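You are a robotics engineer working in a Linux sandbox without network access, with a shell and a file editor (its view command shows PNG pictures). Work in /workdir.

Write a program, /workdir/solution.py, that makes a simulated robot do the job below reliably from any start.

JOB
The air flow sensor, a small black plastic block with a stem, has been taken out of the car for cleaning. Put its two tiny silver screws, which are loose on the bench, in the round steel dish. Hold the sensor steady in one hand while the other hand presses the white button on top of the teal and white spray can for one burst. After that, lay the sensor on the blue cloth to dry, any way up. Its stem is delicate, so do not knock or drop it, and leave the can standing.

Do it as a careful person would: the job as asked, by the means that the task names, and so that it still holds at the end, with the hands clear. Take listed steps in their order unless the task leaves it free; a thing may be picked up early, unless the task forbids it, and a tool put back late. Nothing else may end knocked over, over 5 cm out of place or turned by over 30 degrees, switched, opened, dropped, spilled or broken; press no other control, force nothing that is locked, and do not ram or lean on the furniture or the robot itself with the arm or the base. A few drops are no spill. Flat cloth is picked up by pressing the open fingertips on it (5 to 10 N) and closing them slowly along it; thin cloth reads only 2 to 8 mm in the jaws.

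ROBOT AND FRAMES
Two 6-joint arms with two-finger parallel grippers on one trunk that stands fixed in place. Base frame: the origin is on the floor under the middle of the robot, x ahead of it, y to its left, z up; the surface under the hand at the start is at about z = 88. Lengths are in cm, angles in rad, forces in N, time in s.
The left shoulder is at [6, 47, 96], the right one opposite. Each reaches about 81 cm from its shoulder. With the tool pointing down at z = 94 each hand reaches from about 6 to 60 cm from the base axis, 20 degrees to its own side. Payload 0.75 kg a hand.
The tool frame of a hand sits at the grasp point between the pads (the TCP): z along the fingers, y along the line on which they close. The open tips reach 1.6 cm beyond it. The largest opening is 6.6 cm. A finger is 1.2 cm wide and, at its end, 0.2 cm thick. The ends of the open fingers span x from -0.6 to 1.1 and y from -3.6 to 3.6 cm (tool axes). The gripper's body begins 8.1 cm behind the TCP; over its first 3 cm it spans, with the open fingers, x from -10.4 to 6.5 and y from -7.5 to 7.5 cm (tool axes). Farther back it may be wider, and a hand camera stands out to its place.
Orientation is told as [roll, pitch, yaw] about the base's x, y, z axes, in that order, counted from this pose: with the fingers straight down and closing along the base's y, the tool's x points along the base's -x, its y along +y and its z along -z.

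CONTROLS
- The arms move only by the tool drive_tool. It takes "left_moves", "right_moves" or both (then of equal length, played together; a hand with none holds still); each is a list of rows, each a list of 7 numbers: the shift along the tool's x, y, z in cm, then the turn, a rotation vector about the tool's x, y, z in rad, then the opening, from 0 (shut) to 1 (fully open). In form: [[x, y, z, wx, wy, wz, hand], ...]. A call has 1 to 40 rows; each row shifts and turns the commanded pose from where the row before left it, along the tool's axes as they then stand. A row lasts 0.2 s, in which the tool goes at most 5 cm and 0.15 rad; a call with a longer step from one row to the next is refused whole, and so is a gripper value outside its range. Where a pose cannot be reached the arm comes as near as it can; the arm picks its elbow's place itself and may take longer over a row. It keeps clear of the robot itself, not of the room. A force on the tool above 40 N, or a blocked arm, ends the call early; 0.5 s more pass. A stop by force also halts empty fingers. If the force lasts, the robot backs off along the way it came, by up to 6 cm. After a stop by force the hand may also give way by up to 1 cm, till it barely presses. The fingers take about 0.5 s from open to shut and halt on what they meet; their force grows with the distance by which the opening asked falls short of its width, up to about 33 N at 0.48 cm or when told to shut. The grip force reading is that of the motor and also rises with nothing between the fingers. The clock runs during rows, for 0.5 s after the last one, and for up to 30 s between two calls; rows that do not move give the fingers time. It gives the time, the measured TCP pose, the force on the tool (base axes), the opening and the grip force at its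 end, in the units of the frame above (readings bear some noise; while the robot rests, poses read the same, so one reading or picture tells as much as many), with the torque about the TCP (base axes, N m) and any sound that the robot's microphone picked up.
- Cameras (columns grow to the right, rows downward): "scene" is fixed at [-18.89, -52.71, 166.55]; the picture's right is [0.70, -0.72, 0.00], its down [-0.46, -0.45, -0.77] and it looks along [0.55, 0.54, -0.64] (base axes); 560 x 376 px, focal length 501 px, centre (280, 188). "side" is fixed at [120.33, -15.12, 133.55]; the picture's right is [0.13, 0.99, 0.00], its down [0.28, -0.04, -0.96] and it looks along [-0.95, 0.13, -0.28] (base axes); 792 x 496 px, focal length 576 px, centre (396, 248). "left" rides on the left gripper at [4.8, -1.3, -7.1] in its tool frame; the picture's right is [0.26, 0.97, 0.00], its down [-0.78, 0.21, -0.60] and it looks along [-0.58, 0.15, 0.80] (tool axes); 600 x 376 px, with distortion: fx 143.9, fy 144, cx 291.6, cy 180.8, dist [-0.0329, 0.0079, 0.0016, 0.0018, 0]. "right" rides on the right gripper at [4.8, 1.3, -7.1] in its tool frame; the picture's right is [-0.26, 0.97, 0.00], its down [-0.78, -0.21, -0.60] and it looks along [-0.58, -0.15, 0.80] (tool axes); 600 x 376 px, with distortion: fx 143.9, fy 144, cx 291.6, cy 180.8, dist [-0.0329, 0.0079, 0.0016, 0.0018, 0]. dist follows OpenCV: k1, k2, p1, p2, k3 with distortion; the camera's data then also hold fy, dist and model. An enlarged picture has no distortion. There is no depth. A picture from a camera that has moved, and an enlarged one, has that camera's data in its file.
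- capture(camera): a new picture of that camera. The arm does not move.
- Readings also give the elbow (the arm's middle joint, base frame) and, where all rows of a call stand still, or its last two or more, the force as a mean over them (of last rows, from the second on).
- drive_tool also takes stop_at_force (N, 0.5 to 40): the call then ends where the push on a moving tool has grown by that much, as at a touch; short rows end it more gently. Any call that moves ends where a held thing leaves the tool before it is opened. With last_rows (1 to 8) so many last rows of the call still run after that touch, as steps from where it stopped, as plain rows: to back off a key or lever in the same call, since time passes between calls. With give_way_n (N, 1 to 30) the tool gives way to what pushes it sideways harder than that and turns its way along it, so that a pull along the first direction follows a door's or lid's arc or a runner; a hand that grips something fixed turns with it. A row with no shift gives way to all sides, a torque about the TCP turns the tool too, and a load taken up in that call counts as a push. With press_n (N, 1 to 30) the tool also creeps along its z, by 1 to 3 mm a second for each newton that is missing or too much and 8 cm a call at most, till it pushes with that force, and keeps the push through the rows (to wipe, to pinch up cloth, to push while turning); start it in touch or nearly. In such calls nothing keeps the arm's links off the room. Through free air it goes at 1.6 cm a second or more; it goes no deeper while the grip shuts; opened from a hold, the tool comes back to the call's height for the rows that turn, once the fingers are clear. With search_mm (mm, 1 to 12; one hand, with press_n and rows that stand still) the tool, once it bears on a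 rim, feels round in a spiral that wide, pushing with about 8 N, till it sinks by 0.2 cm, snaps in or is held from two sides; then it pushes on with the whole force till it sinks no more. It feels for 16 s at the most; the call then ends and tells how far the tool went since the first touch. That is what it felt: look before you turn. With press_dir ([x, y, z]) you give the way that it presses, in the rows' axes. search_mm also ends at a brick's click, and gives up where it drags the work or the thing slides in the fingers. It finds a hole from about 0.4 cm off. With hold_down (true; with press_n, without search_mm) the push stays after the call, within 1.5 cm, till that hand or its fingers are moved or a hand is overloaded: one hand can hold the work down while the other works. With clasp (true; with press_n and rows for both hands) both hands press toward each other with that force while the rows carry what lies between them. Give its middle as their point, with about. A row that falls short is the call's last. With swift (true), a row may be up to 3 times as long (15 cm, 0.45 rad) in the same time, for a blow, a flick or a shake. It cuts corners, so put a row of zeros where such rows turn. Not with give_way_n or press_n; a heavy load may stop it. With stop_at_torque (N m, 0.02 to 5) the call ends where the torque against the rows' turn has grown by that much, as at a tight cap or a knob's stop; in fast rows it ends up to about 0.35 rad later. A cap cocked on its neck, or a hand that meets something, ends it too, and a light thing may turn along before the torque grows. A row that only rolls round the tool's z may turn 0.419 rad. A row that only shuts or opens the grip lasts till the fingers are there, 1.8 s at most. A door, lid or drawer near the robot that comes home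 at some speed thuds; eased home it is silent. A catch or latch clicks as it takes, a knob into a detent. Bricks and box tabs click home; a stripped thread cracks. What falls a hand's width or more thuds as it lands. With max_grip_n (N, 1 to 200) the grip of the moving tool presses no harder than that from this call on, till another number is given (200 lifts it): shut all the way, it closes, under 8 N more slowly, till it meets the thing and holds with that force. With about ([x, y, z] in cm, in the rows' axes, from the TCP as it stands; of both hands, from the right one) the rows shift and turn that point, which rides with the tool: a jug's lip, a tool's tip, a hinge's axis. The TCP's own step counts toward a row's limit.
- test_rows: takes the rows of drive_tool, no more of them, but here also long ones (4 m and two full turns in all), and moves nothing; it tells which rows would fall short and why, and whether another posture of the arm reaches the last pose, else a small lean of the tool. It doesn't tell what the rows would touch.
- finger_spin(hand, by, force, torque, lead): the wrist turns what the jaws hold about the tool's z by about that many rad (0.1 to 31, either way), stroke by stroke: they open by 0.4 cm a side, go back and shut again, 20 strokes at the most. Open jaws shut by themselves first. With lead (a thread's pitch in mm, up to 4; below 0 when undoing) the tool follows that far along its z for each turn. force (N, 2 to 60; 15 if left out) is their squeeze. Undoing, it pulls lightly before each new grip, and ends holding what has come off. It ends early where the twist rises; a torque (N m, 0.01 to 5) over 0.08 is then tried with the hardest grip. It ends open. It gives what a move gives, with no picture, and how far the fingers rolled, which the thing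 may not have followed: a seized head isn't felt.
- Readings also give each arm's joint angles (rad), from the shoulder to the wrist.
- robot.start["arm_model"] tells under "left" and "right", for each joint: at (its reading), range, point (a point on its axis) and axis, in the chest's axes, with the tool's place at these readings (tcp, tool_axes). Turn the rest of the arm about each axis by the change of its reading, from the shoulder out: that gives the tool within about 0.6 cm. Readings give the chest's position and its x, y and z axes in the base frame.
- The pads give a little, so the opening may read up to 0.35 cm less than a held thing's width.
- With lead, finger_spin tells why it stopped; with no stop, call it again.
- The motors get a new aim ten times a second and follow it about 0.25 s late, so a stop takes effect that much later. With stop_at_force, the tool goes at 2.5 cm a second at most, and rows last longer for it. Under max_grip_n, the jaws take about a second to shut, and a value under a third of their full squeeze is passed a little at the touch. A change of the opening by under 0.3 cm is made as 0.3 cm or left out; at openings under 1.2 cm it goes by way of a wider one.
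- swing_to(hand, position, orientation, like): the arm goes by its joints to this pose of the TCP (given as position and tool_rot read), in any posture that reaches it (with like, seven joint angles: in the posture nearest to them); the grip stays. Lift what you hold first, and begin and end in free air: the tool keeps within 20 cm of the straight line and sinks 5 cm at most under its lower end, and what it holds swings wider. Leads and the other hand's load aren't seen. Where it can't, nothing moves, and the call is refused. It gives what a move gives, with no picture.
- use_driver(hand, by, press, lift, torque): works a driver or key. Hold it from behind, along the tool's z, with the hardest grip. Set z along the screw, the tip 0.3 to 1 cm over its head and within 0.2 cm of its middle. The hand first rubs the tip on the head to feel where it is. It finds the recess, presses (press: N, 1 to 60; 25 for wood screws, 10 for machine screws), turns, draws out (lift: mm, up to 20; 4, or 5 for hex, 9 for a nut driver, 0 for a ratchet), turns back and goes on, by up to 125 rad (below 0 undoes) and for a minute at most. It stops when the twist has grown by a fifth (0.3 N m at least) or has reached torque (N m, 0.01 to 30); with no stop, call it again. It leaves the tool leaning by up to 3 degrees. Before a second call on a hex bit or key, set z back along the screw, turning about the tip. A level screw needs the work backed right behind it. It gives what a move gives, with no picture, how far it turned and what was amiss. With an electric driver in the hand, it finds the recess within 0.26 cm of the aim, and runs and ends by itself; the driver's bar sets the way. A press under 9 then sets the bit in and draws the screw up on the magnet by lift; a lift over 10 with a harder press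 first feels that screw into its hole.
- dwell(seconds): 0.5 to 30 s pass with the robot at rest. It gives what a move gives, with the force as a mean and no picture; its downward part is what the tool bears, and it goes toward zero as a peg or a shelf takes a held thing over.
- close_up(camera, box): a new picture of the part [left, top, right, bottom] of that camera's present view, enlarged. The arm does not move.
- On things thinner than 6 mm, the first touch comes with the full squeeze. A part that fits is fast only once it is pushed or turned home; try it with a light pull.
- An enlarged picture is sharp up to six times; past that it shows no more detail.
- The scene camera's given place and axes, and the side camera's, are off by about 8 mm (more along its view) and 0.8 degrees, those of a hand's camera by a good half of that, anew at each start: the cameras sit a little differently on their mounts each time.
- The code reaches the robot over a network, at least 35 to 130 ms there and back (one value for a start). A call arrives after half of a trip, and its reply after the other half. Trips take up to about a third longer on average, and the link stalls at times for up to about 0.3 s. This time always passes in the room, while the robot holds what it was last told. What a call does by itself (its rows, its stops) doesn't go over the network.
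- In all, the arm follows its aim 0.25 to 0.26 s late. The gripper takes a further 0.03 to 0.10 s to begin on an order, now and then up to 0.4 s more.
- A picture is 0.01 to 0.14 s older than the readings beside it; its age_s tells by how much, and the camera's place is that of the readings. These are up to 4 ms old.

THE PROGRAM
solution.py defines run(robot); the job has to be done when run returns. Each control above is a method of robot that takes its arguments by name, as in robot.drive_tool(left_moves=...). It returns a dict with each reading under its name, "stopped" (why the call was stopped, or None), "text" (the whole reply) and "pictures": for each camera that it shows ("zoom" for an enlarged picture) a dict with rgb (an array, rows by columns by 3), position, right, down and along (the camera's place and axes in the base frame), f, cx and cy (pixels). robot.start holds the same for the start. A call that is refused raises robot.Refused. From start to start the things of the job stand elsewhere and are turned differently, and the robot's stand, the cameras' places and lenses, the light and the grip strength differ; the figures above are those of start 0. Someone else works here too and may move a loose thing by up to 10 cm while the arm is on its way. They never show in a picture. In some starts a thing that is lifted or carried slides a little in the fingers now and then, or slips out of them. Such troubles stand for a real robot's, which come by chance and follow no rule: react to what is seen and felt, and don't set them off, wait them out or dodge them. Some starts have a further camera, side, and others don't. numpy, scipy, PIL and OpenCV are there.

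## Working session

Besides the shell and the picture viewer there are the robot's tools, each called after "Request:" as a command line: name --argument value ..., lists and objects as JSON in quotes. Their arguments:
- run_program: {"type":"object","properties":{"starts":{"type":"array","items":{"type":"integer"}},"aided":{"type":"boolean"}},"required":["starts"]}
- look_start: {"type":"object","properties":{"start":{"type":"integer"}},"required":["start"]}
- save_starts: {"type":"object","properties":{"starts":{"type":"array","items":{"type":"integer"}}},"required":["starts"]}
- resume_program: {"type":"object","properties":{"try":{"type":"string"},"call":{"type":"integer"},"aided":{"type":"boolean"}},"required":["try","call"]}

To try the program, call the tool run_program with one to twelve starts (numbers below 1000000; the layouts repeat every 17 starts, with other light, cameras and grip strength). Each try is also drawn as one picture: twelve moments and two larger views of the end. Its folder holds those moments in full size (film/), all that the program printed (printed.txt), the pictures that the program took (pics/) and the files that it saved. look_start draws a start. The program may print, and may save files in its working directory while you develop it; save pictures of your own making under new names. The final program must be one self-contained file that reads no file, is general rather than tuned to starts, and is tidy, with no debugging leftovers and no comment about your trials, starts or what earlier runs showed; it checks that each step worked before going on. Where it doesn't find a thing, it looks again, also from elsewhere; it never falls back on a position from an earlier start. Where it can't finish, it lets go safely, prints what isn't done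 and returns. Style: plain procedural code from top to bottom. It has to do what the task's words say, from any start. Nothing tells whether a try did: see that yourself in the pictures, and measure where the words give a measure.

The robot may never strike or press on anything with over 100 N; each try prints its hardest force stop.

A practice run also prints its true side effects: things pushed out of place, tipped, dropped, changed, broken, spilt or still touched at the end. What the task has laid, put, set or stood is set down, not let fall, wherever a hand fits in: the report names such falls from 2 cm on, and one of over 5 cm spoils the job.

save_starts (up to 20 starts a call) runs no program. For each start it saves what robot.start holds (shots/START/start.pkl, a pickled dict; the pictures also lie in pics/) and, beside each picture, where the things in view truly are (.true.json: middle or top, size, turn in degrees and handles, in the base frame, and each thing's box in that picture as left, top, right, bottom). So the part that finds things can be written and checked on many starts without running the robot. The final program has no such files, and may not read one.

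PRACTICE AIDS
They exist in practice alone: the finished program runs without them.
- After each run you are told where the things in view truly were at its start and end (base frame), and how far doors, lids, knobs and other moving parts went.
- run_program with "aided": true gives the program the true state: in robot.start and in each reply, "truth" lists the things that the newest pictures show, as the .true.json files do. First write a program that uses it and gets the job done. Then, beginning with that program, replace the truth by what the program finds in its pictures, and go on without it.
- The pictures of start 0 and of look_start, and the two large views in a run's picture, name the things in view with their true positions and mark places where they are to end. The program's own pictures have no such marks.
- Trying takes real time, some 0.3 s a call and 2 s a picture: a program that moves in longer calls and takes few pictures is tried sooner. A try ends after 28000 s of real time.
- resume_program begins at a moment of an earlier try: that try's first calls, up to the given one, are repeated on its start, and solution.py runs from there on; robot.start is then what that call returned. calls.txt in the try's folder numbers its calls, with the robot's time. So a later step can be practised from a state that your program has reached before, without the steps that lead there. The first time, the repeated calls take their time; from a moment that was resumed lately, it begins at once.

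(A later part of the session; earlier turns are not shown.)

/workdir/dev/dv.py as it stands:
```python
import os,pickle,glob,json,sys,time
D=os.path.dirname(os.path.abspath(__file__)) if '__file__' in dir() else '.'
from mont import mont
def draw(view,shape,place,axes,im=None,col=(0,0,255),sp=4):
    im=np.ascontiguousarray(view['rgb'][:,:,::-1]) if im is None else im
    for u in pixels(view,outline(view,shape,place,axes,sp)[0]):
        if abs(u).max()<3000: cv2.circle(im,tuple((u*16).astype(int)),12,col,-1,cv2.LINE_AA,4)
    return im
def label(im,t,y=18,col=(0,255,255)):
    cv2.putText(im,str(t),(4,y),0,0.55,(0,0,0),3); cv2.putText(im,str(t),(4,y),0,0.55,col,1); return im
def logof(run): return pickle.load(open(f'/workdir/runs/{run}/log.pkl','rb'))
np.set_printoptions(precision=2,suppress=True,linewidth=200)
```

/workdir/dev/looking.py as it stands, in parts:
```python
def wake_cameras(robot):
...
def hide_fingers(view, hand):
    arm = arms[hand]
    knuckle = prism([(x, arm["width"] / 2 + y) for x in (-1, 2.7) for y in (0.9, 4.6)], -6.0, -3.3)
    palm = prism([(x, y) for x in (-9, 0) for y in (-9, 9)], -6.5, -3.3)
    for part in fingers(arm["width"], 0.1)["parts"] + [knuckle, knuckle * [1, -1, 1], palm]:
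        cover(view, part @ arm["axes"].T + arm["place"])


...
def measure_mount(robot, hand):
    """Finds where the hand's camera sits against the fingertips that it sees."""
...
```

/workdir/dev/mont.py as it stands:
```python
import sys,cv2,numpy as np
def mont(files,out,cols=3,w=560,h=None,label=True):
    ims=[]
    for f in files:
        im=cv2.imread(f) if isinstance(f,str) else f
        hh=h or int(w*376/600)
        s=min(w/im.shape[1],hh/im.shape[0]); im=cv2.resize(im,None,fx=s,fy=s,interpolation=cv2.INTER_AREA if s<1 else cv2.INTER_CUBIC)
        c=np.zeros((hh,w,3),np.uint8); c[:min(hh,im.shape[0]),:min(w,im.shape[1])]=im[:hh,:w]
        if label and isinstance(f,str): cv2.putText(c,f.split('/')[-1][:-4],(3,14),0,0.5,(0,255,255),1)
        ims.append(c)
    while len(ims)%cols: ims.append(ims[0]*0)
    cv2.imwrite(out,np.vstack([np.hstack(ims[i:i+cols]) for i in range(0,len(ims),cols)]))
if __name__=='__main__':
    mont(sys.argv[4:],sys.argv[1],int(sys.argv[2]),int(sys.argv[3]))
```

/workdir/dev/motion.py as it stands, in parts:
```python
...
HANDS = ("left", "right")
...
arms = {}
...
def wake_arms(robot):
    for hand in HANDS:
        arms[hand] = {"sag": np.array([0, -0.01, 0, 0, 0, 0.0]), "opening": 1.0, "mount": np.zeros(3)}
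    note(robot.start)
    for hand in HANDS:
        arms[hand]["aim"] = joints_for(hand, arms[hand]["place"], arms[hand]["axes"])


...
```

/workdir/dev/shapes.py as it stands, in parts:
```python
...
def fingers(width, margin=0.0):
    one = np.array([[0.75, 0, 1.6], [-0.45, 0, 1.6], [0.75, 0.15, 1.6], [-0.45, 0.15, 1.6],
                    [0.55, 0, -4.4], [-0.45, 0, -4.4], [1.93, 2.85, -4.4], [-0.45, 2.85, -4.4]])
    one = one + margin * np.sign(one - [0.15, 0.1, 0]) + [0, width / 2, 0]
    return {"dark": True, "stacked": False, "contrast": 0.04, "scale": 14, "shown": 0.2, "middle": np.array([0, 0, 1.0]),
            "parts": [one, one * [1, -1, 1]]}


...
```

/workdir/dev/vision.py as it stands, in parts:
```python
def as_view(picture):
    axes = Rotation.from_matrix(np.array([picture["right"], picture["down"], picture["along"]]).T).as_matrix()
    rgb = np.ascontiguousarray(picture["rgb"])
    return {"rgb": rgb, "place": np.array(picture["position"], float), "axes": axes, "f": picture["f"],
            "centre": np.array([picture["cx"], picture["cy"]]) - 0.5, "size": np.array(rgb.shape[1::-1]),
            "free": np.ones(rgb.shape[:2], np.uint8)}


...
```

Request:
run_program --starts '[17,18,19,20,22,23,24,25,26,27,28,29]' --aided true

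```text
start 17: the program ran to its end; ended at 31 s after 42 calls; force stops 0; side effects: none; picture: runs/009_start17/film.png
truly, at the start (base frame, cm): cross-head screw middle [26.1, -5.8, 88.9], turned -79.0 degrees; steel parts dish middle [52.2, 12.6, 90.1], turned 128.0 degrees; cross-head screw middle [37.7, 1.0, 88.9], turned -1.0 degrees; air flow sensor middle [31.7, -29.6, 91.0], turned -43.0 degrees; spray button middle [37.0, -13.0, 107.3], slid to -0.0 (shut 0.0, open 0.3); shop cloth middle [53.0, -16.0, 88.1], its own corners [[42.1, -7.2, 88.1], [44.3, -26.9, 88.1], [64.0, -24.9, 88.3], [61.9, -5.0, 88.1]], 100% lying open; cross-head screwdriver middle [42.9, -56.8, 89.3], turned -82.0 degrees; torch middle [50.7, -58.0, 90.2], turned -78.0 degrees; sensor cleaner can middle [37.0, -13.0, 97.1], turned -90.0 degrees; data key middle [58.1, 30.0, 90.7], slid to -0.0 (shut 0.0, open 0.2); read key middle [61.1, 31.7, 90.7], slid to -0.0 (shut 0.0, open 0.2); pliers middle [62.5, -50.0, 88.8], turned 80.0 degrees; erase key middle [61.1, 28.3, 90.7], slid to -0.0 (shut 0.0, open 0.2); fault code reader middle [62.3, 30.0, 89.1], turned -90.0 degrees
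truly, at the end (base frame, cm): steel parts dish middle [52.2, 12.6, 90.1], turned 128.0 degrees; cross-head screw middle [37.7, 1.0, 88.9], turned -1.0 degrees; air flow sensor middle [31.7, -29.6, 91.0], turned -43.0 degrees; spray button middle [37.0, -13.0, 107.3], slid to -0.0 (shut 0.0, open 0.3); shop cloth middle [53.0, -16.0, 88.1], its own corners [[42.1, -7.2, 88.1], [44.3, -26.9, 88.1], [64.0, -24.9, 88.3], [61.9, -5.0, 88.1]], 100% lying open; cross-head screwdriver middle [42.9, -56.8, 89.3], turned -82.0 degrees; torch middle [50.7, -58.0, 90.2], turned -78.0 degrees; sensor cleaner can middle [37.0, -13.0, 97.1], turned -90.0 degrees; data key middle [58.1, 30.0, 90.7], slid to -0.0 (shut 0.0, open 0.2); pliers middle [62.5, -50.0, 88.8], turned 80.0 degrees; read key middle [61.1, 31.7, 90.7], slid to -0.0 (shut 0.0, open 0.2); erase key middle [61.1, 28.3, 90.7], slid to -0.0 (shut 0.0, open 0.2)
truly, parts that move: spray button slides from 0 (shut) to 3 (open) mm: -0 at the start, -0 to -0 on the way, -0 at the end; data key slides from 0 (shut) to 2 (open) mm: -0 at the start, -0 to -0 on the way, -0 at the end; read key slides from 0 (shut) to 2 (open) mm: -0 at the start, -0 to -0 on the way, -0 at the end; erase key slides from 0 (shut) to 2 (open) mm: -0 at the start, -0 to -0 on the way, -0 at the end
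left 0.5382600178399191 [-0.14  0.13  0.52]
right 0.4763577531548637 [-0.58 -0.4   0.45]
scene 5
side 4
left [35. 10. 88.] [ 0.91 -0.15  1.52 -0.01  1.43  0.  ] 3
left [52.  5. 88.] [0.74 0.11 1.25 0.01 1.28 0.  ] 2
right [ 35. -12.  88.] [ 0.89 -0.2   1.56 -0.02  1.43  0.01] 3
right [ 48. -32.  88.] [ 0.34 -0.24  1.6   0.01  1.43 -0.02] 3

start 18: the program ran to its end; ended at 32 s after 48 calls; force stops 0; side effects: none; picture: runs/009_start18/film.png
truly, at the start (base frame, cm): cross-head screw middle [23.5, 11.7, 88.9], turned -117.0 degrees; steel parts dish middle [51.8, 10.6, 90.1], turned -162.0 degrees; cross-head screw middle [33.0, 2.2, 88.9], turned -34.0 degrees; air flow sensor middle [29.4, -32.3, 91.0], turned -57.0 degrees; spray button middle [37.0, -13.0, 107.3], slid to -0.0 (shut 0.0, open 0.3); shop cloth middle [53.0, -16.0, 88.1], its own corners [[42.1, -7.2, 88.1], [44.3, -26.9, 88.1], [64.0, -24.9, 88.3], [61.9, -5.0, 88.1]], 100% lying open; cross-head screwdriver middle [45.9, -56.8, 89.3], turned -82.0 degrees; torch middle [53.7, -58.0, 90.2], turned -78.0 degrees; sensor cleaner can middle [37.0, -13.0, 97.1], turned -90.0 degrees; data key middle [58.1, 30.0, 90.7], slid to -0.0 (shut 0.0, open 0.2); read key middle [61.1, 31.7, 90.7], slid to -0.0 (shut 0.0, open 0.2); erase key middle [61.1, 28.3, 90.7], slid to -0.0 (shut 0.0, open 0.2); fault code reader middle [62.3, 30.0, 89.1], turned -90.0 degrees
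truly, at the end (base frame, cm): cross-head screw middle [23.5, 11.7, 88.9], turned -117.0 degrees; steel parts dish middle [51.8, 10.6, 90.1], turned -162.0 degrees; cross-head screw middle [33.0, 2.2, 88.9], turned -34.0 degrees; air flow sensor middle [29.4, -32.3, 91.0], turned -57.0 degrees; spray button middle [37.0, -13.0, 107.3], slid to -0.0 (shut 0.0, open 0.3); shop cloth middle [53.0, -16.0, 88.1], its own corners [[42.1, -7.2, 88.1], [44.3, -26.9, 88.1], [64.0, -24.9, 88.3], [61.9, -5.0, 88.1]], 100% lying open; cross-head screwdriver middle [45.9, -56.8, 89.3], turned -82.0 degrees; torch middle [53.7, -58.0, 90.2], turned -78.0 degrees; sensor cleaner can middle [37.0, -13.0, 97.1], turned -90.0 degrees; data key middle [58.1, 30.0, 90.7], slid to -0.0 (shut 0.0, open 0.2); read key middle [61.1, 31.7, 90.7], slid to -0.0 (shut 0.0, open 0.2); erase key middle [61.1, 28.3, 90.7], slid to -0.0 (shut 0.0, open 0.2)
truly, parts that move: spray button slides from 0 (shut) to 3 (open) mm: -0 at the start, -0 to -0 on the way, -0 at the end; data key slides from 0 (shut) to 2 (open) mm: -0 at the start, -0 to -0 on the way, -0 at the end; read key slides from 0 (shut) to 2 (open) mm: -0 at the start, -0 to -0 on the way, -0 at the end; erase key slides from 0 (shut) to 2 (open) mm: -0 at the start, -0 to -0 on the way, -0 at the end
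left 0.5381953860569296 [-0.02 -0.14 -0.82]
right 0.4653188130365815 [-0.26 -0.18  0.14]
scene 11
side 3
left [35. 10. 88.] [ 0.92 -0.14  1.51 -0.02  1.43  0.02] 3
left [52.  5. 88.] [ 0.74  0.11  1.24  0.01  1.29 -0.01] 3
right [ 35. -12.  88.] [ 0.89 -0.2   1.56 -0.01  1.43  0.02] 3
right [ 48. -32.  88.] [ 0.33 -0.24  1.6   0.01  1.43 -0.02] 3

start 19: the program ran to its end; ended at 30 s after 44 calls; force stops 0; side effects: none; picture: runs/009_start19/film.png
truly, at the start (base frame, cm): cross-head screw middle [32.5, -3.7, 88.9], turned 36.0 degrees; steel parts dish middle [64.6, 10.9, 90.1], turned -95.0 degrees; cross-head screw middle [38.4, 8.7, 88.9], turned -12.0 degrees; air flow sensor middle [51.9, -33.0, 91.0], turned 59.0 degrees; spray button middle [37.0, -13.0, 107.3], slid to -0.0 (shut 0.0, open 0.3); shop cloth middle [53.0, -16.0, 88.1], its own corners [[42.1, -7.2, 88.1], [44.3, -26.9, 88.1], [64.0, -24.9, 88.3], [61.9, -5.0, 88.1]], 100% lying open; sensor cleaner can middle [37.0, -13.0, 97.1], turned -90.0 degrees; data key middle [58.1, 30.0, 90.7], slid to -0.0 (shut 0.0, open 0.2); cross-head screwdriver middle [58.7, -56.8, 89.3], turned -82.0 degrees; read key middle [61.1, 31.7, 90.7], slid to -0.0 (shut 0.0, open 0.2); erase key middle [61.1, 28.3, 90.7], slid to -0.0 (shut 0.0, open 0.2); fault code reader middle [62.3, 30.0, 89.1], turned -90.0 degrees
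truly, at the end (base frame, cm): cross-head screw middle [32.5, -3.7, 88.9], turned 36.0 degrees; steel parts dish middle [64.6, 10.9, 90.1], turned -95.0 degrees; cross-head screw middle [38.4, 8.7, 88.9], turned -12.0 degrees; air flow sensor middle [51.9, -33.0, 91.0], turned 59.0 degrees; spray button middle [37.0, -13.0, 107.3], slid to -0.0 (shut 0.0, open 0.3); shop cloth middle [53.0, -16.0, 88.1], its own corners [[42.1, -7.2, 88.1], [44.3, -26.9, 88.1], [64.0, -24.9, 88.3], [61.9, -5.0, 88.1]], 100% lying open; sensor cleaner can middle [37.0, -13.0, 97.1], turned -90.0 degrees; cross-head screwdriver middle [58.7, -56.8, 89.3], turned -82.0 degrees; data key middle [58.1, 30.0, 90.7], slid to -0.0 (shut 0.0, open 0.2); read key middle [61.1, 31.7, 90.7], slid to -0.0 (shut 0.0, open 0.2); erase key middle [61.1, 28.3, 90.7], slid to -0.0 (shut 0.0, open 0.2)
truly, parts that move: spray button slides from 0 (shut) to 3 (open) mm: -0 at the start, -0 to -0 on the way, -0 at the end; data key slides from 0 (shut) to 2 (open) mm: -0 at the start, -0 to -0 on the way, -0 at the end; read key slides from 0 (shut) to 2 (open) mm: -0 at the start, -0 to -0 on the way, -0 at the end; erase key slides from 0 (shut) to 2 (open) mm: -0 at the start, -0 to -0 on the way, -0 at the end
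left 0.34365830971446565 [ 0.22  0.23 -0.7 ]
right 0.5626628684572607 [-0.12 -0.09  0.16]
scene 6
side 5
left [35. 10. 88.] [ 0.92 -0.15  1.52 -0.01  1.43 -0.  ] 2
left [52.  5. 88.] [0.73 0.11 1.25 0.   1.28 0.  ] 3
right [ 35. -12.  88.] [ 0.89 -0.2   1.56 -0.01  1.43  0.01] 3
right [ 48. -32.  88.] [ 0.33 -0.25  1.62  0.02  1.42 -0.02] 3

start 20: the program ran to its end; ended at 31 s after 46 calls; force stops 0; side effects: none; picture: runs/009_start20/film.png
truly, at the start (base frame, cm): cross-head screw middle [31.4, -8.8, 88.9], turned 77.0 degrees; steel parts dish middle [53.1, 15.9, 90.1], turned 108.0 degrees; cross-head screw middle [30.7, 9.1, 88.9], turned -122.0 degrees; air flow sensor middle [38.1, -25.6, 91.0], turned -86.0 degrees; spray button middle [37.0, -8.0, 107.3], slid to -0.0 (shut 0.0, open 0.3); shop cloth middle [53.0, -11.0, 88.1], its own corners [[42.1, -2.2, 88.1], [44.3, -21.9, 88.1], [64.0, -19.9, 88.3], [61.9, 0.0, 88.1]], 100% lying open; cross-head screwdriver middle [44.8, -51.8, 89.3], turned -82.0 degrees; torch middle [52.6, -53.0, 90.2], turned -78.0 degrees; data key middle [58.1, 35.0, 90.7], slid to -0.0 (shut 0.0, open 0.2); read key middle [61.1, 36.7, 90.7], slid to -0.0 (shut 0.0, open 0.2); erase key middle [61.1, 33.3, 90.7], slid to -0.0 (shut 0.0, open 0.2); fault code reader middle [62.3, 35.0, 89.1], turned -90.0 degrees; sensor cleaner can middle [37.0, -8.0, 97.1], turned -90.0 degrees; pliers middle [64.4, -45.0, 88.8], turned 80.0 degrees
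truly, at the end (base frame, cm): cross-head screw middle [31.4, -8.8, 88.9], turned 77.0 degrees; steel parts dish middle [53.1, 15.9, 90.1], turned 108.0 degrees; cross-head screw middle [30.7, 9.1, 88.9], turned -122.0 degrees; air flow sensor middle [38.1, -25.6, 91.0], turned -86.0 degrees; spray button middle [37.0, -8.0, 107.3], slid to -0.0 (shut 0.0, open 0.3); shop cloth middle [53.0, -11.0, 88.1], its own corners [[42.1, -2.2, 88.1], [44.3, -21.9, 88.1], [64.0, -19.9, 88.3], [61.9, 0.0, 88.1]], 100% lying open; cross-head screwdriver middle [44.8, -51.8, 89.3], turned -82.0 degrees; torch middle [52.6, -53.0, 90.2], turned -78.0 degrees; data key middle [58.1, 35.0, 90.7], slid to -0.0 (shut 0.0, open 0.2); read key middle [61.1, 36.7, 90.7], slid to -0.0 (shut 0.0, open 0.2); erase key middle [61.1, 33.3, 90.7], slid to -0.0 (shut 0.0, open 0.2); fault code reader middle [62.3, 35.0, 89.1], turned -90.0 degrees; sensor cleaner can middle [37.0, -8.0, 97.1], turned -90.0 degrees; pliers middle [64.4, -45.0, 88.8], turned 80.0 degrees
truly, parts that move: spray button slides from 0 (shut) to 3 (open) mm: -0 at the start, -0 to -0 on the way, -0 at the end; data key slides from 0 (shut) to 2 (open) mm: -0 at the start, -0 to -0 on the way, -0 at the end; read key slides from 0 (shut) to 2 (open) mm: -0 at the start, -0 to -0 on the way, -0 at the end; erase key slides from 0 (shut) to 2 (open) mm: -0 at the start, -0 to -0 on the way, -0 at the end
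left 0.4559951134167655 [-0.51 -0.07  0.38]
right 0.5746454569134338 [-0.07 -0.44  0.11]
scene 10
side 3
left [35. 10. 88.] [ 0.92 -0.15  1.52 -0.01  1.43  0.01] 3
left [52.  5. 88.] [ 0.73  0.11  1.25  0.01  1.28 -0.01] 2
right [ 35. -12.  88.] [ 0.89 -0.2   1.56 -0.02  1.44  0.01] 3
right [ 48. -32.  88.] [ 0.33 -0.24  1.59  0.02  1.43 -0.01] 3

start 22: the program ran to its end; ended at 29 s after 44 calls; force stops 0; side effects: none; picture: runs/009_start22/film.png
truly, at the start (base frame, cm): cross-head screw middle [31.1, -3.5, 88.9], turned -3.0 degrees; steel parts dish middle [61.3, -0.6, 90.1], turned 19.0 degrees; cross-head screw middle [39.9, -11.4, 88.9], turned 166.0 degrees; air flow sensor middle [43.3, -35.3, 91.0], turned 127.0 degrees; spray button middle [42.0, -18.0, 107.3], slid to -0.0 (shut 0.0, open 0.3); shop cloth middle [58.0, -21.0, 88.1], its own corners [[47.1, -12.2, 88.1], [49.3, -31.9, 88.1], [69.0, -29.9, 88.3], [66.9, -10.0, 88.1]], 100% lying open; sensor cleaner can middle [42.0, -18.0, 97.1], turned -90.0 degrees
truly, at the end (base frame, cm): cross-head screw middle [31.1, -3.5, 88.9], turned -3.0 degrees; steel parts dish middle [61.3, -0.6, 90.1], turned 19.0 degrees; cross-head screw middle [39.9, -11.4, 88.9], turned 166.0 degrees; air flow sensor middle [43.3, -35.3, 91.0], turned 127.0 degrees; spray button middle [42.0, -18.0, 107.3], slid to -0.0 (shut 0.0, open 0.3); shop cloth middle [58.0, -21.0, 88.1], its own corners [[47.1, -12.2, 88.1], [49.3, -31.9, 88.1], [69.0, -29.9, 88.3], [66.9, -10.0, 88.1]], 100% lying open; sensor cleaner can middle [42.0, -18.0, 97.1], turned -90.0 degrees
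truly, parts that move: spray button slides from 0 (shut) to 3 (open) mm: -0 at the start, -0 to -0 on the way, -0 at the end; data key slides from 0 (shut) to 2 (open) mm: -0 at the start, -0 to -0 on the way, -0 at the end; erase key slides from 0 (shut) to 2 (open) mm: -0 at the start, -0 to -0 on the way, -0 at the end; read key slides from 0 (shut) to 2 (open) mm: -0 at the start, -0 to -0 on the way, -0 at the end
left 0.5608697630497003 [-0.11 -0.21 -0.46]
right 0.5436989393825106 [-0.3  -0.24  0.33]
scene 8
side 3
left [35. 10. 88.] [ 0.91 -0.15  1.52 -0.01  1.43  0.01] 2
left [52.  5. 88.] [ 0.74  0.11  1.24  0.    1.29 -0.01] 3
right [ 35. -12.  88.] [ 0.89 -0.2   1.56 -0.01  1.44  0.01] 3
right [ 48. -32.  88.] [ 0.34 -0.24  1.6   0.01  1.42 -0.01] 3

start 23: the program ran to its end; ended at 31 s after 48 calls; force stops 0; side effects: none; picture: runs/009_start23/film.png
truly, at the start (base frame, cm): cross-head screw middle [35.5, -8.3, 88.9], turned 55.0 degrees; steel parts dish middle [54.5, 8.7, 90.1], turned 164.0 degrees; cross-head screw middle [32.1, 0.7, 88.9], turned -151.0 degrees; air flow sensor middle [46.9, -37.8, 91.0], turned -35.0 degrees; spray button middle [42.0, -13.0, 107.3], slid to -0.0 (shut 0.0, open 0.3); shop cloth middle [58.0, -16.0, 88.1], its own corners [[47.1, -7.2, 88.1], [49.3, -26.9, 88.1], [69.0, -24.9, 88.3], [66.9, -5.0, 88.1]], 100% lying open; cross-head screwdriver middle [53.1, -56.8, 89.3], turned -82.0 degrees; sensor cleaner can middle [42.0, -13.0, 97.1], turned -90.0 degrees; torch middle [60.9, -58.0, 90.2], turned -78.0 degrees; data key middle [63.1, 30.0, 90.7], slid to -0.0 (shut 0.0, open 0.2)
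truly, at the end (base frame, cm): cross-head screw middle [35.5, -8.3, 88.9], turned 55.0 degrees; steel parts dish middle [54.5, 8.7, 90.1], turned 164.0 degrees; cross-head screw middle [32.1, 0.7, 88.9], turned -151.0 degrees; air flow sensor middle [46.9, -37.8, 91.0], turned -35.0 degrees; spray button middle [42.0, -13.0, 107.3], slid to -0.0 (shut 0.0, open 0.3); shop cloth middle [58.0, -16.0, 88.1], its own corners [[47.1, -7.2, 88.1], [49.3, -26.9, 88.1], [69.0, -24.9, 88.3], [66.9, -5.0, 88.1]], 100% lying open; cross-head screwdriver middle [53.1, -56.8, 89.3], turned -82.0 degrees; sensor cleaner can middle [42.0, -13.0, 97.1], turned -90.0 degrees; torch middle [60.9, -58.0, 90.2], turned -78.0 degrees
truly, parts that move: spray button slides from 0 (shut) to 3 (open) mm: -0 at the start, -0 to -0 on the way, -0 at the end; data key slides from 0 (shut) to 2 (open) mm: -0 at the start, -0 to -0 on the way, -0 at the end; erase key slides from 0 (shut) to 2 (open) mm: -0 at the start, -0 to -0 on the way, -0 at the end; read key slides from 0 (shut) to 2 (open) mm: -0 at the start, -0 to -0 on the way, -0 at the end
left 0.4585122751083287 [-0.27  0.41 -0.68]
right 0.6782463483211543 [ 0.03  0.25 -0.18]
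scene 11
side 3
left [35. 10. 88.] [ 0.91 -0.15  1.51 -0.01  1.44  0.01] 3
left [52.  5. 88.] [ 0.73  0.12  1.24  0.    1.29 -0.01] 3
right [ 35. -12.  88.] [ 0.89 -0.2   1.58 -0.01  1.43  0.  ] 3
right [ 48. -32.  88.] [ 0.34 -0.24  1.59  0.01  1.44 -0.01] 3

start 24: the program ran to its end; ended at 29 s after 49 calls; force stops 0; side effects: none; picture: runs/009_start24/film.png
truly, at the start (base frame, cm): cross-head screw middle [34.8, -3.0, 88.9], turned 84.0 degrees; steel parts dish middle [51.7, 7.8, 90.1], turned -120.0 degrees; cross-head screw middle [29.7, 0.5, 88.9], turned 131.0 degrees; air flow sensor middle [33.9, -37.9, 91.0], turned 50.0 degrees; spray button middle [37.0, -13.0, 107.3], slid to -0.0 (shut 0.0, open 0.3); shop cloth middle [53.0, -16.0, 88.1], its own corners [[42.1, -7.2, 88.1], [44.3, -26.9, 88.1], [64.0, -24.9, 88.3], [61.9, -5.0, 88.1]], 100% lying open; cross-head screwdriver middle [43.3, -56.8, 89.3], turned -82.0 degrees; torch middle [51.1, -58.0, 90.2], turned -78.0 degrees; sensor cleaner can middle [37.0, -13.0, 97.1], turned -90.0 degrees; data key middle [58.1, 30.0, 90.7], slid to -0.0 (shut 0.0, open 0.2); read key middle [61.1, 31.7, 90.7], slid to -0.0 (shut 0.0, open 0.2); pliers middle [62.9, -50.0, 88.8], turned 80.0 degrees; erase key middle [61.1, 28.3, 90.7], slid to -0.0 (shut 0.0, open 0.2); fault code reader middle [62.3, 30.0, 89.1], turned -90.0 degrees
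truly, at the end (base frame, cm): cross-head screw middle [34.8, -3.0, 88.9], turned 84.0 degrees; steel parts dish middle [51.7, 7.8, 90.1], turned -120.0 degrees; cross-head screw middle [29.7, 0.5, 88.9], turned 131.0 degrees; air flow sensor middle [33.9, -37.9, 91.0], turned 50.0 degrees; spray button middle [37.0, -13.0, 107.3], slid to -0.0 (shut 0.0, open 0.3); shop cloth middle [53.0, -16.0, 88.1], its own corners [[42.1, -7.2, 88.1], [44.3, -26.9, 88.1], [64.0, -24.9, 88.3], [61.9, -5.0, 88.1]], 100% lying open; cross-head screwdriver middle [43.3, -56.8, 89.3], turned -82.0 degrees; torch middle [51.1, -58.0, 90.2], turned -78.0 degrees; sensor cleaner can middle [37.0, -13.0, 97.1], turned -90.0 degrees; data key middle [58.1, 30.0, 90.7], slid to -0.0 (shut 0.0, open 0.2); read key middle [61.1, 31.7, 90.7], slid to -0.0 (shut 0.0, open 0.2); pliers middle [62.9, -50.0, 88.8], turned 80.0 degrees; erase key middle [61.1, 28.3, 90.7], slid to -0.0 (shut 0.0, open 0.2)
truly, parts that move: spray button slides from 0 (shut) to 3 (open) mm: -0 at the start, -0 to -0 on the way, -0 at the end; data key slides from 0 (shut) to 2 (open) mm: -0 at the start, -0 to -0 on the way, -0 at the end; read key slides from 0 (shut) to 2 (open) mm: -0 at the start, -0 to -0 on the way, -0 at the end; erase key slides from 0 (shut) to 2 (open) mm: -0 at the start, -0 to -0 on the way, -0 at the end
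left 0.5834486417783438 [ 0.4   0.04 -0.25]
right 0.5348786256752487 [ 0.02 -0.    0.31]
scene 13
side 3
left [35. 10. 88.] [ 0.91 -0.14  1.51 -0.01  1.43  0.01] 2
left [52.  5. 88.] [ 0.73  0.1   1.26  0.01  1.28 -0.02] 3
right [ 35. -12.  88.] [ 0.88 -0.2   1.57 -0.01  1.42  0.01] 3
right [ 48. -32.  88.] [ 0.35 -0.25  1.61  0.01  1.44 -0.01] 3

start 25: the program ran to its end; ended at 32 s after 40 calls; force stops 0; side effects: none; picture: runs/009_start25/film.png
truly, at the start (base frame, cm): cross-head screw middle [50.0, -4.0, 88.9], turned -78.0 degrees; steel parts dish middle [66.7, 12.9, 90.1], turned -140.0 degrees; cross-head screw middle [37.2, 13.6, 88.9], turned -173.0 degrees; air flow sensor middle [54.7, -38.1, 91.0], turned 18.0 degrees; spray button middle [37.0, -13.0, 107.3], slid to -0.0 (shut 0.0, open 0.3); shop cloth middle [53.0, -16.0, 88.1], its own corners [[42.1, -7.2, 88.1], [44.3, -26.9, 88.1], [64.0, -24.9, 88.3], [61.9, -5.0, 88.1]], 100% lying open; sensor cleaner can middle [37.0, -13.0, 97.1], turned -90.0 degrees; data key middle [58.1, 30.0, 90.7], slid to -0.0 (shut 0.0, open 0.2); read key middle [61.1, 31.7, 90.7], slid to -0.0 (shut 0.0, open 0.2); cross-head screwdriver middle [60.8, -56.8, 89.3], turned -82.0 degrees; erase key middle [61.1, 28.3, 90.7], slid to -0.0 (shut 0.0, open 0.2); fault code reader middle [62.3, 30.0, 89.1], turned -90.0 degrees
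truly, at the end (base frame, cm): cross-head screw middle [50.0, -4.0, 88.9], turned -78.0 degrees; steel parts dish middle [66.7, 12.9, 90.1], turned -140.0 degrees; cross-head screw middle [37.2, 13.6, 88.9], turned -173.0 degrees; air flow sensor middle [54.7, -38.1, 91.0], turned 18.0 degrees; spray button middle [37.0, -13.0, 107.3], slid to -0.0 (shut 0.0, open 0.3); shop cloth middle [53.0, -16.0, 88.1], its own corners [[42.1, -7.2, 88.1], [44.3, -26.9, 88.1], [64.0, -24.9, 88.3], [61.9, -5.0, 88.1]], 100% lying open; sensor cleaner can middle [37.0, -13.0, 97.1], turned -90.0 degrees; data key middle [58.1, 30.0, 90.7], slid to -0.0 (shut 0.0, open 0.2); read key middle [61.1, 31.7, 90.7], slid to -0.0 (shut 0.0, open 0.2); cross-head screwdriver middle [60.8, -56.8, 89.3], turned -82.0 degrees; erase key middle [61.1, 28.3, 90.7], slid to -0.0 (shut 0.0, open 0.2); fault code reader middle [62.3, 30.0, 89.1], turned -90.0 degrees
truly, parts that move: spray button slides from 0 (shut) to 3 (open) mm: -0 at the start, -0 to -0 on the way, -0 at the end; data key slides from 0 (shut) to 2 (open) mm: -0 at the start, -0 to -0 on the way, -0 at the end; read key slides from 0 (shut) to 2 (open) mm: -0 at the start, -0 to -0 on the way, -0 at the end; erase key slides from 0 (shut) to 2 (open) mm: -0 at the start, -0 to -0 on the way, -0 at the end
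left 0.5626441327696745 [0.08 0.16 0.22]
right 0.526469436796502 [-0.46 -0.17  0.55]
scene 5
side 3
left [35. 10. 88.] [ 0.91 -0.15  1.52 -0.01  1.42  0.01] 2
left [52.  5. 88.] [ 0.74  0.11  1.24  0.    1.3  -0.01] 2
right [ 35. -12.  88.] [ 0.89 -0.2   1.56 -0.01  1.43  0.01] 3
right [ 48. -32.  88.] [ 0.34 -0.24  1.6   0.01  1.43 -0.02] 3

start 26: the program ran to its end; ended at 32 s after 51 calls; force stops 0; side effects: none; picture: runs/009_start26/film.png
truly, at the start (base frame, cm): cross-head screw middle [33.1, -1.1, 88.9], turned 6.0 degrees; steel parts dish middle [53.4, 4.7, 90.1], turned 171.0 degrees; cross-head screw middle [37.4, -8.0, 88.9], turned -96.0 degrees; air flow sensor middle [39.9, -45.2, 91.0], turned 134.0 degrees; spray button middle [37.0, -18.0, 107.3], slid to -0.0 (shut 0.0, open 0.3); shop cloth middle [53.0, -21.0, 88.1], its own corners [[42.1, -12.2, 88.1], [44.3, -31.9, 88.1], [64.0, -29.9, 88.3], [61.9, -10.0, 88.1]], 100% lying open; sensor cleaner can middle [37.0, -18.0, 97.1], turned -90.0 degrees; cross-head screwdriver middle [50.5, -61.8, 89.3], turned -82.0 degrees; torch middle [58.3, -63.0, 90.2], turned -78.0 degrees; data key middle [58.1, 25.0, 90.7], slid to -0.0 (shut 0.0, open 0.2); read key middle [61.1, 26.7, 90.7], slid to -0.0 (shut 0.0, open 0.2)
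truly, at the end (base frame, cm): cross-head screw middle [33.1, -1.1, 88.9], turned 6.0 degrees; steel parts dish middle [53.4, 4.7, 90.1], turned 171.0 degrees; cross-head screw middle [37.4, -8.0, 88.9], turned -96.0 degrees; air flow sensor middle [39.9, -45.2, 91.0], turned 134.0 degrees; spray button middle [37.0, -18.0, 107.3], slid to -0.0 (shut 0.0, open 0.3); shop cloth middle [53.0, -21.0, 88.1], its own corners [[42.1, -12.2, 88.1], [44.3, -31.9, 88.1], [64.0, -29.9, 88.3], [61.9, -10.0, 88.1]], 100% lying open; sensor cleaner can middle [37.0, -18.0, 97.1], turned -90.0 degrees; cross-head screwdriver middle [50.5, -61.8, 89.3], turned -82.0 degrees; torch middle [58.3, -63.0, 90.2], turned -78.0 degrees; data key middle [58.1, 25.0, 90.7], slid to -0.0 (shut 0.0, open 0.2)
truly, parts that move: spray button slides from 0 (shut) to 3 (open) mm: -0 at the start, -0 to -0 on the way, -0 at the end; data key slides from 0 (shut) to 2 (open) mm: -0 at the start, -0 to -0 on the way, -0 at the end; read key slides from 0 (shut) to 2 (open) mm: -0 at the start, -0 to -0 on the way, -0 at the end; erase key slides from 0 (shut) to 2 (open) mm: -0 at the start, -0 to -0 on the way, -0 at the end
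left 0.530352030885645 [-0.48  0.46  0.36]
right 0.5622720648825448 [ 0.02 -0.24 -0.04]
scene 15
side 3
left [35. 10. 88.] [ 0.92 -0.14  1.52 -0.01  1.42  0.01] 2
left [52.  5. 88.] [ 0.74  0.11  1.24  0.    1.3  -0.01] 3
right [ 35. -12.  88.] [ 0.89 -0.2   1.56 -0.02  1.43  0.01] 3
right [ 48. -32.  88.] [ 0.34 -0.25  1.6   0.01  1.42 -0.02] 3

start 27: the program ran to its end; ended at 29 s after 43 calls; force stops 0; side effects: none; picture: runs/009_start27/film.png
truly, at the start (base frame, cm): steel parts dish middle [56.7, 41.3, 90.1], turned -119.0 degrees; cross-head screw middle [43.3, 27.9, 88.9], turned -44.0 degrees; air flow sensor middle [28.9, -8.5, 91.0], turned -42.0 degrees; spray button middle [37.0, 17.0, 107.3], slid to -0.0 (shut 0.0, open 0.3); shop cloth middle [53.0, 14.0, 88.1], its own corners [[42.1, 22.8, 88.1], [44.3, 3.1, 88.1], [64.0, 5.1, 88.3], [61.9, 25.0, 88.1]], 100% lying open; sensor cleaner can middle [37.0, 17.0, 97.1], turned -90.0 degrees; cross-head screwdriver middle [48.6, -26.8, 89.3], turned -82.0 degrees; torch middle [56.4, -28.0, 90.2], turned -78.0 degrees
truly, at the end (base frame, cm): steel parts dish middle [56.7, 41.3, 90.1], turned -119.0 degrees; cross-head screw middle [43.3, 27.9, 88.9], turned -44.0 degrees; air flow sensor middle [28.9, -8.5, 91.0], turned -42.0 degrees; spray button middle [37.0, 17.0, 107.3], slid to -0.0 (shut 0.0, open 0.3); shop cloth middle [53.0, 14.0, 88.1], its own corners [[42.1, 22.8, 88.1], [44.3, 3.1, 88.1], [64.0, 5.1, 88.3], [61.9, 25.0, 88.1]], 100% lying open; sensor cleaner can middle [37.0, 17.0, 97.1], turned -90.0 degrees; cross-head screwdriver middle [48.6, -26.8, 89.3], turned -82.0 degrees; torch middle [56.4, -28.0, 90.2], turned -78.0 degrees
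truly, parts that move: spray button slides from 0 (shut) to 3 (open) mm: -0 at the start, -0 to -0 on the way, -0 at the end
left 0.32488921600958387 [-1.56  0.74  1.23]
right 0.612774707566891 [ 0.36 -0.18  0.21]
scene 7
side 3
left [35. 10. 88.] [ 0.91 -0.16  1.51 -0.01  1.44  0.01] 2
left [52.  5. 88.] [ 0.73  0.11  1.26  0.01  1.28 -0.01] 3
right [ 35. -12.  88.] [ 0.88 -0.2   1.56 -0.01  1.44  0.01] 3
right [ 48. -32.  88.] [ 0.34 -0.24  1.6   0.01  1.42 -0.01] 3

start 28: the program ran to its end; ended at 29 s after 42 calls; force stops 0; side effects: none; picture: runs/009_start28/film.png
truly, at the start (base frame, cm): cross-head screw middle [41.3, -2.6, 88.9], turned 93.0 degrees; steel parts dish middle [62.9, 10.3, 90.1], turned 8.0 degrees; cross-head screw middle [43.3, -4.3, 88.9], turned 36.0 degrees; air flow sensor middle [58.6, -38.1, 91.0], turned 115.0 degrees; spray button middle [37.0, -18.0, 107.3], slid to -0.0 (shut 0.0, open 0.3); shop cloth middle [53.0, -21.0, 88.1], its own corners [[42.1, -12.2, 88.1], [44.3, -31.9, 88.1], [64.0, -29.9, 88.3], [61.9, -10.0, 88.1]], 100% lying open; sensor cleaner can middle [37.0, -18.0, 97.1], turned -90.0 degrees; cross-head screwdriver middle [57.6, -61.8, 89.3], turned -82.0 degrees; data key middle [58.1, 25.0, 90.7], slid to -0.0 (shut 0.0, open 0.2); read key middle [61.1, 26.7, 90.7], slid to -0.0 (shut 0.0, open 0.2)
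truly, at the end (base frame, cm): cross-head screw middle [41.3, -2.6, 88.9], turned 93.0 degrees; steel parts dish middle [62.9, 10.3, 90.1], turned 8.0 degrees; cross-head screw middle [43.3, -4.3, 88.9], turned 36.0 degrees; air flow sensor middle [58.6, -38.1, 91.0], turned 115.0 degrees; spray button middle [37.0, -18.0, 107.3], slid to -0.0 (shut 0.0, open 0.3); shop cloth middle [53.0, -21.0, 88.1], its own corners [[42.1, -12.2, 88.1], [44.3, -31.9, 88.1], [64.0, -29.9, 88.3], [61.9, -10.0, 88.1]], 100% lying open; sensor cleaner can middle [37.0, -18.0, 97.1], turned -90.0 degrees; cross-head screwdriver middle [57.6, -61.8, 89.3], turned -82.0 degrees; data key middle [58.1, 25.0, 90.7], slid to -0.0 (shut 0.0, open 0.2)
truly, parts that move: spray button slides from 0 (shut) to 3 (open) mm: -0 at the start, -0 to -0 on the way, -0 at the end; data key slides from 0 (shut) to 2 (open) mm: -0 at the start, -0 to -0 on the way, -0 at the end; read key slides from 0 (shut) to 2 (open) mm: -0 at the start, -0 to -0 on the way, -0 at the end; erase key slides from 0 (shut) to 2 (open) mm: -0 at the start, -0 to -0 on the way, -0 at the end
left 0.7136809778781013 [0.64 0.1  0.14]
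right 0.5648211682989103 [ 0.05 -0.23  0.2 ]
scene 6
side 3
left [35. 10. 88.] [ 0.92 -0.14  1.5  -0.01  1.44  0.  ] 2
left [52.  5. 88.] [ 0.73  0.11  1.25  0.01  1.29 -0.  ] 3
right [ 35. -12.  88.] [ 0.88 -0.21  1.57 -0.01  1.43  0.  ] 3
right [ 48. -32.  88.] [ 0.35 -0.23  1.58  0.    1.44 -0.  ] 3

start 29: the program ran to its end; ended at 31 s after 43 calls; force stops 0; side effects: none; picture: runs/009_start29/film.png
truly, at the start (base frame, cm): cross-head screw middle [27.7, 13.8, 88.9], turned -52.0 degrees; steel parts dish middle [52.6, 14.6, 90.1], turned -17.0 degrees; cross-head screw middle [32.8, 19.8, 88.9], turned -71.0 degrees; air flow sensor middle [42.3, -30.9, 91.0], turned 164.0 degrees; spray button middle [37.0, -13.0, 107.3], slid to -0.0 (shut 0.0, open 0.3); shop cloth middle [53.0, -16.0, 88.1], its own corners [[42.1, -7.2, 88.1], [44.3, -26.9, 88.1], [64.0, -24.9, 88.3], [61.9, -5.0, 88.1]], 100% lying open; cross-head screwdriver middle [44.4, -56.8, 89.3], turned -82.0 degrees; torch middle [52.2, -58.0, 90.2], turned -78.0 degrees; sensor cleaner can middle [37.0, -13.0, 97.1], turned -90.0 degrees; read key middle [61.1, 31.7, 90.7], slid to -0.0 (shut 0.0, open 0.2); pliers middle [64.0, -50.0, 88.8], turned 80.0 degrees; erase key middle [61.1, 28.3, 90.7], slid to -0.0 (shut 0.0, open 0.2); fault code reader middle [62.3, 30.0, 89.1], turned -90.0 degrees
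truly, at the end (base frame, cm): cross-head screw middle [27.7, 13.8, 88.9], turned -52.0 degrees; steel parts dish middle [52.6, 14.6, 90.1], turned -17.0 degrees; cross-head screw middle [32.8, 19.8, 88.9], turned -71.0 degrees; air flow sensor middle [42.3, -30.9, 91.0], turned 164.0 degrees; spray button middle [37.0, -13.0, 107.3], slid to -0.0 (shut 0.0, open 0.3); shop cloth middle [53.0, -16.0, 88.1], its own corners [[42.1, -7.2, 88.1], [44.3, -26.9, 88.1], [64.0, -24.9, 88.3], [61.9, -5.0, 88.1]], 100% lying open; cross-head screwdriver middle [44.4, -56.8, 89.3], turned -82.0 degrees; torch middle [52.2, -58.0, 90.2], turned -78.0 degrees; sensor cleaner can middle [37.0, -13.0, 97.1], turned -90.0 degrees; data key middle [58.1, 30.0, 90.7], slid to -0.0 (shut 0.0, open 0.2); read key middle [61.1, 31.7, 90.7], slid to -0.0 (shut 0.0, open 0.2); pliers middle [64.0, -50.0, 88.8], turned 80.0 degrees; erase key middle [61.1, 28.3, 90.7], slid to -0.0 (shut 0.0, open 0.2)
truly, parts that move: spray button slides from 0 (shut) to 3 (open) mm: -0 at the start, -0 to -0 on the way, -0 at the end; read key slides from 0 (shut) to 2 (open) mm: -0 at the start, -0 to -0 on the way, -0 at the end; erase key slides from 0 (shut) to 2 (open) mm: -0 at the start, -0 to -0 on the way, -0 at the end; data key slides from 0 (shut) to 2 (open) mm: -0 at the start, -0 to -0 on the way, -0 at the end
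left 0.4880319152387715 [ 0.03  0.52 -0.16]
right 0.481566687275346 [-0.88 -0.23 -0.1 ]
scene 6
side 3
left [35. 10. 88.] [ 0.91 -0.15  1.52 -0.01  1.43  0.  ] 3
left [52.  5. 88.] [ 0.73  0.11  1.24  0.    1.29 -0.  ] 3
right [ 35. -12.  88.] [ 0.89 -0.2   1.57 -0.01  1.42  0.  ] 3
right [ 48. -32.  88.] [ 0.34 -0.25  1.6   0.    1.44 -0.01] 3
```

```bash
cd /workdir/dev; cat >> dv.py <<'E'
def views_of(run,tags=None):
    L=logof(run)
    class R: start=L['start']
    wake_arms(R); wake_cameras(R); T={}
    for e in [L['start']]+L['log']:
        for t in e.get('truth',[]): T.setdefault(t['name'],{})[tuple(t['centre'])]=t
    out=[]
    for e in L['log']:
        if 'zoom' in e['pictures'] and (tags is None or e['tag'] in tags):
            v=as_view(e['pictures']['zoom']); h=e['call'][1]['camera']; arms.update(e['arms'])
            if h in HANDS: v['place']=v['place']+arms[h]['axes']@arms[h]['mount']; hide_fingers(v,h)
            v.update(cam=h,n=e['n'],tag=e['tag'],arms=e['arms'],things=e['things'],truth=e.get('truth',[])); out.append(v)
    return L,out,{k:list(v.values()) for k,v in T.items()}
SURVEY=sorted(os.path.basename(p) for p in glob.glob('/workdir/runs/009_*'))
E
cat > t8.py <<'E'
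for f in 'motion shapes vision looking dv'.split(): exec(open(f+'.py').read())
ims=[]
for run in SURVEY+['008_start21','008_start33']:
    L,V,T=views_of(run,['mount'])
    for v in V:
        h=v['cam']; arms.update(v['arms']); arms[h]['mount']=np.zeros(3); look=lambda *a:v
        s=measure_mount(None,h); v['place']=v['place']+arms[h]['axes']@arms[h]['mount']
        ims.append(label(draw(v,fingers(6.59),arms[h]['place'],arms[h]['axes']),f"{run[9:]} {s:.2f} {arms[h]['mount']}"))
mont(ims,'m.png',5,380)
E
python3 t8.py
```

```text
(no output)
```

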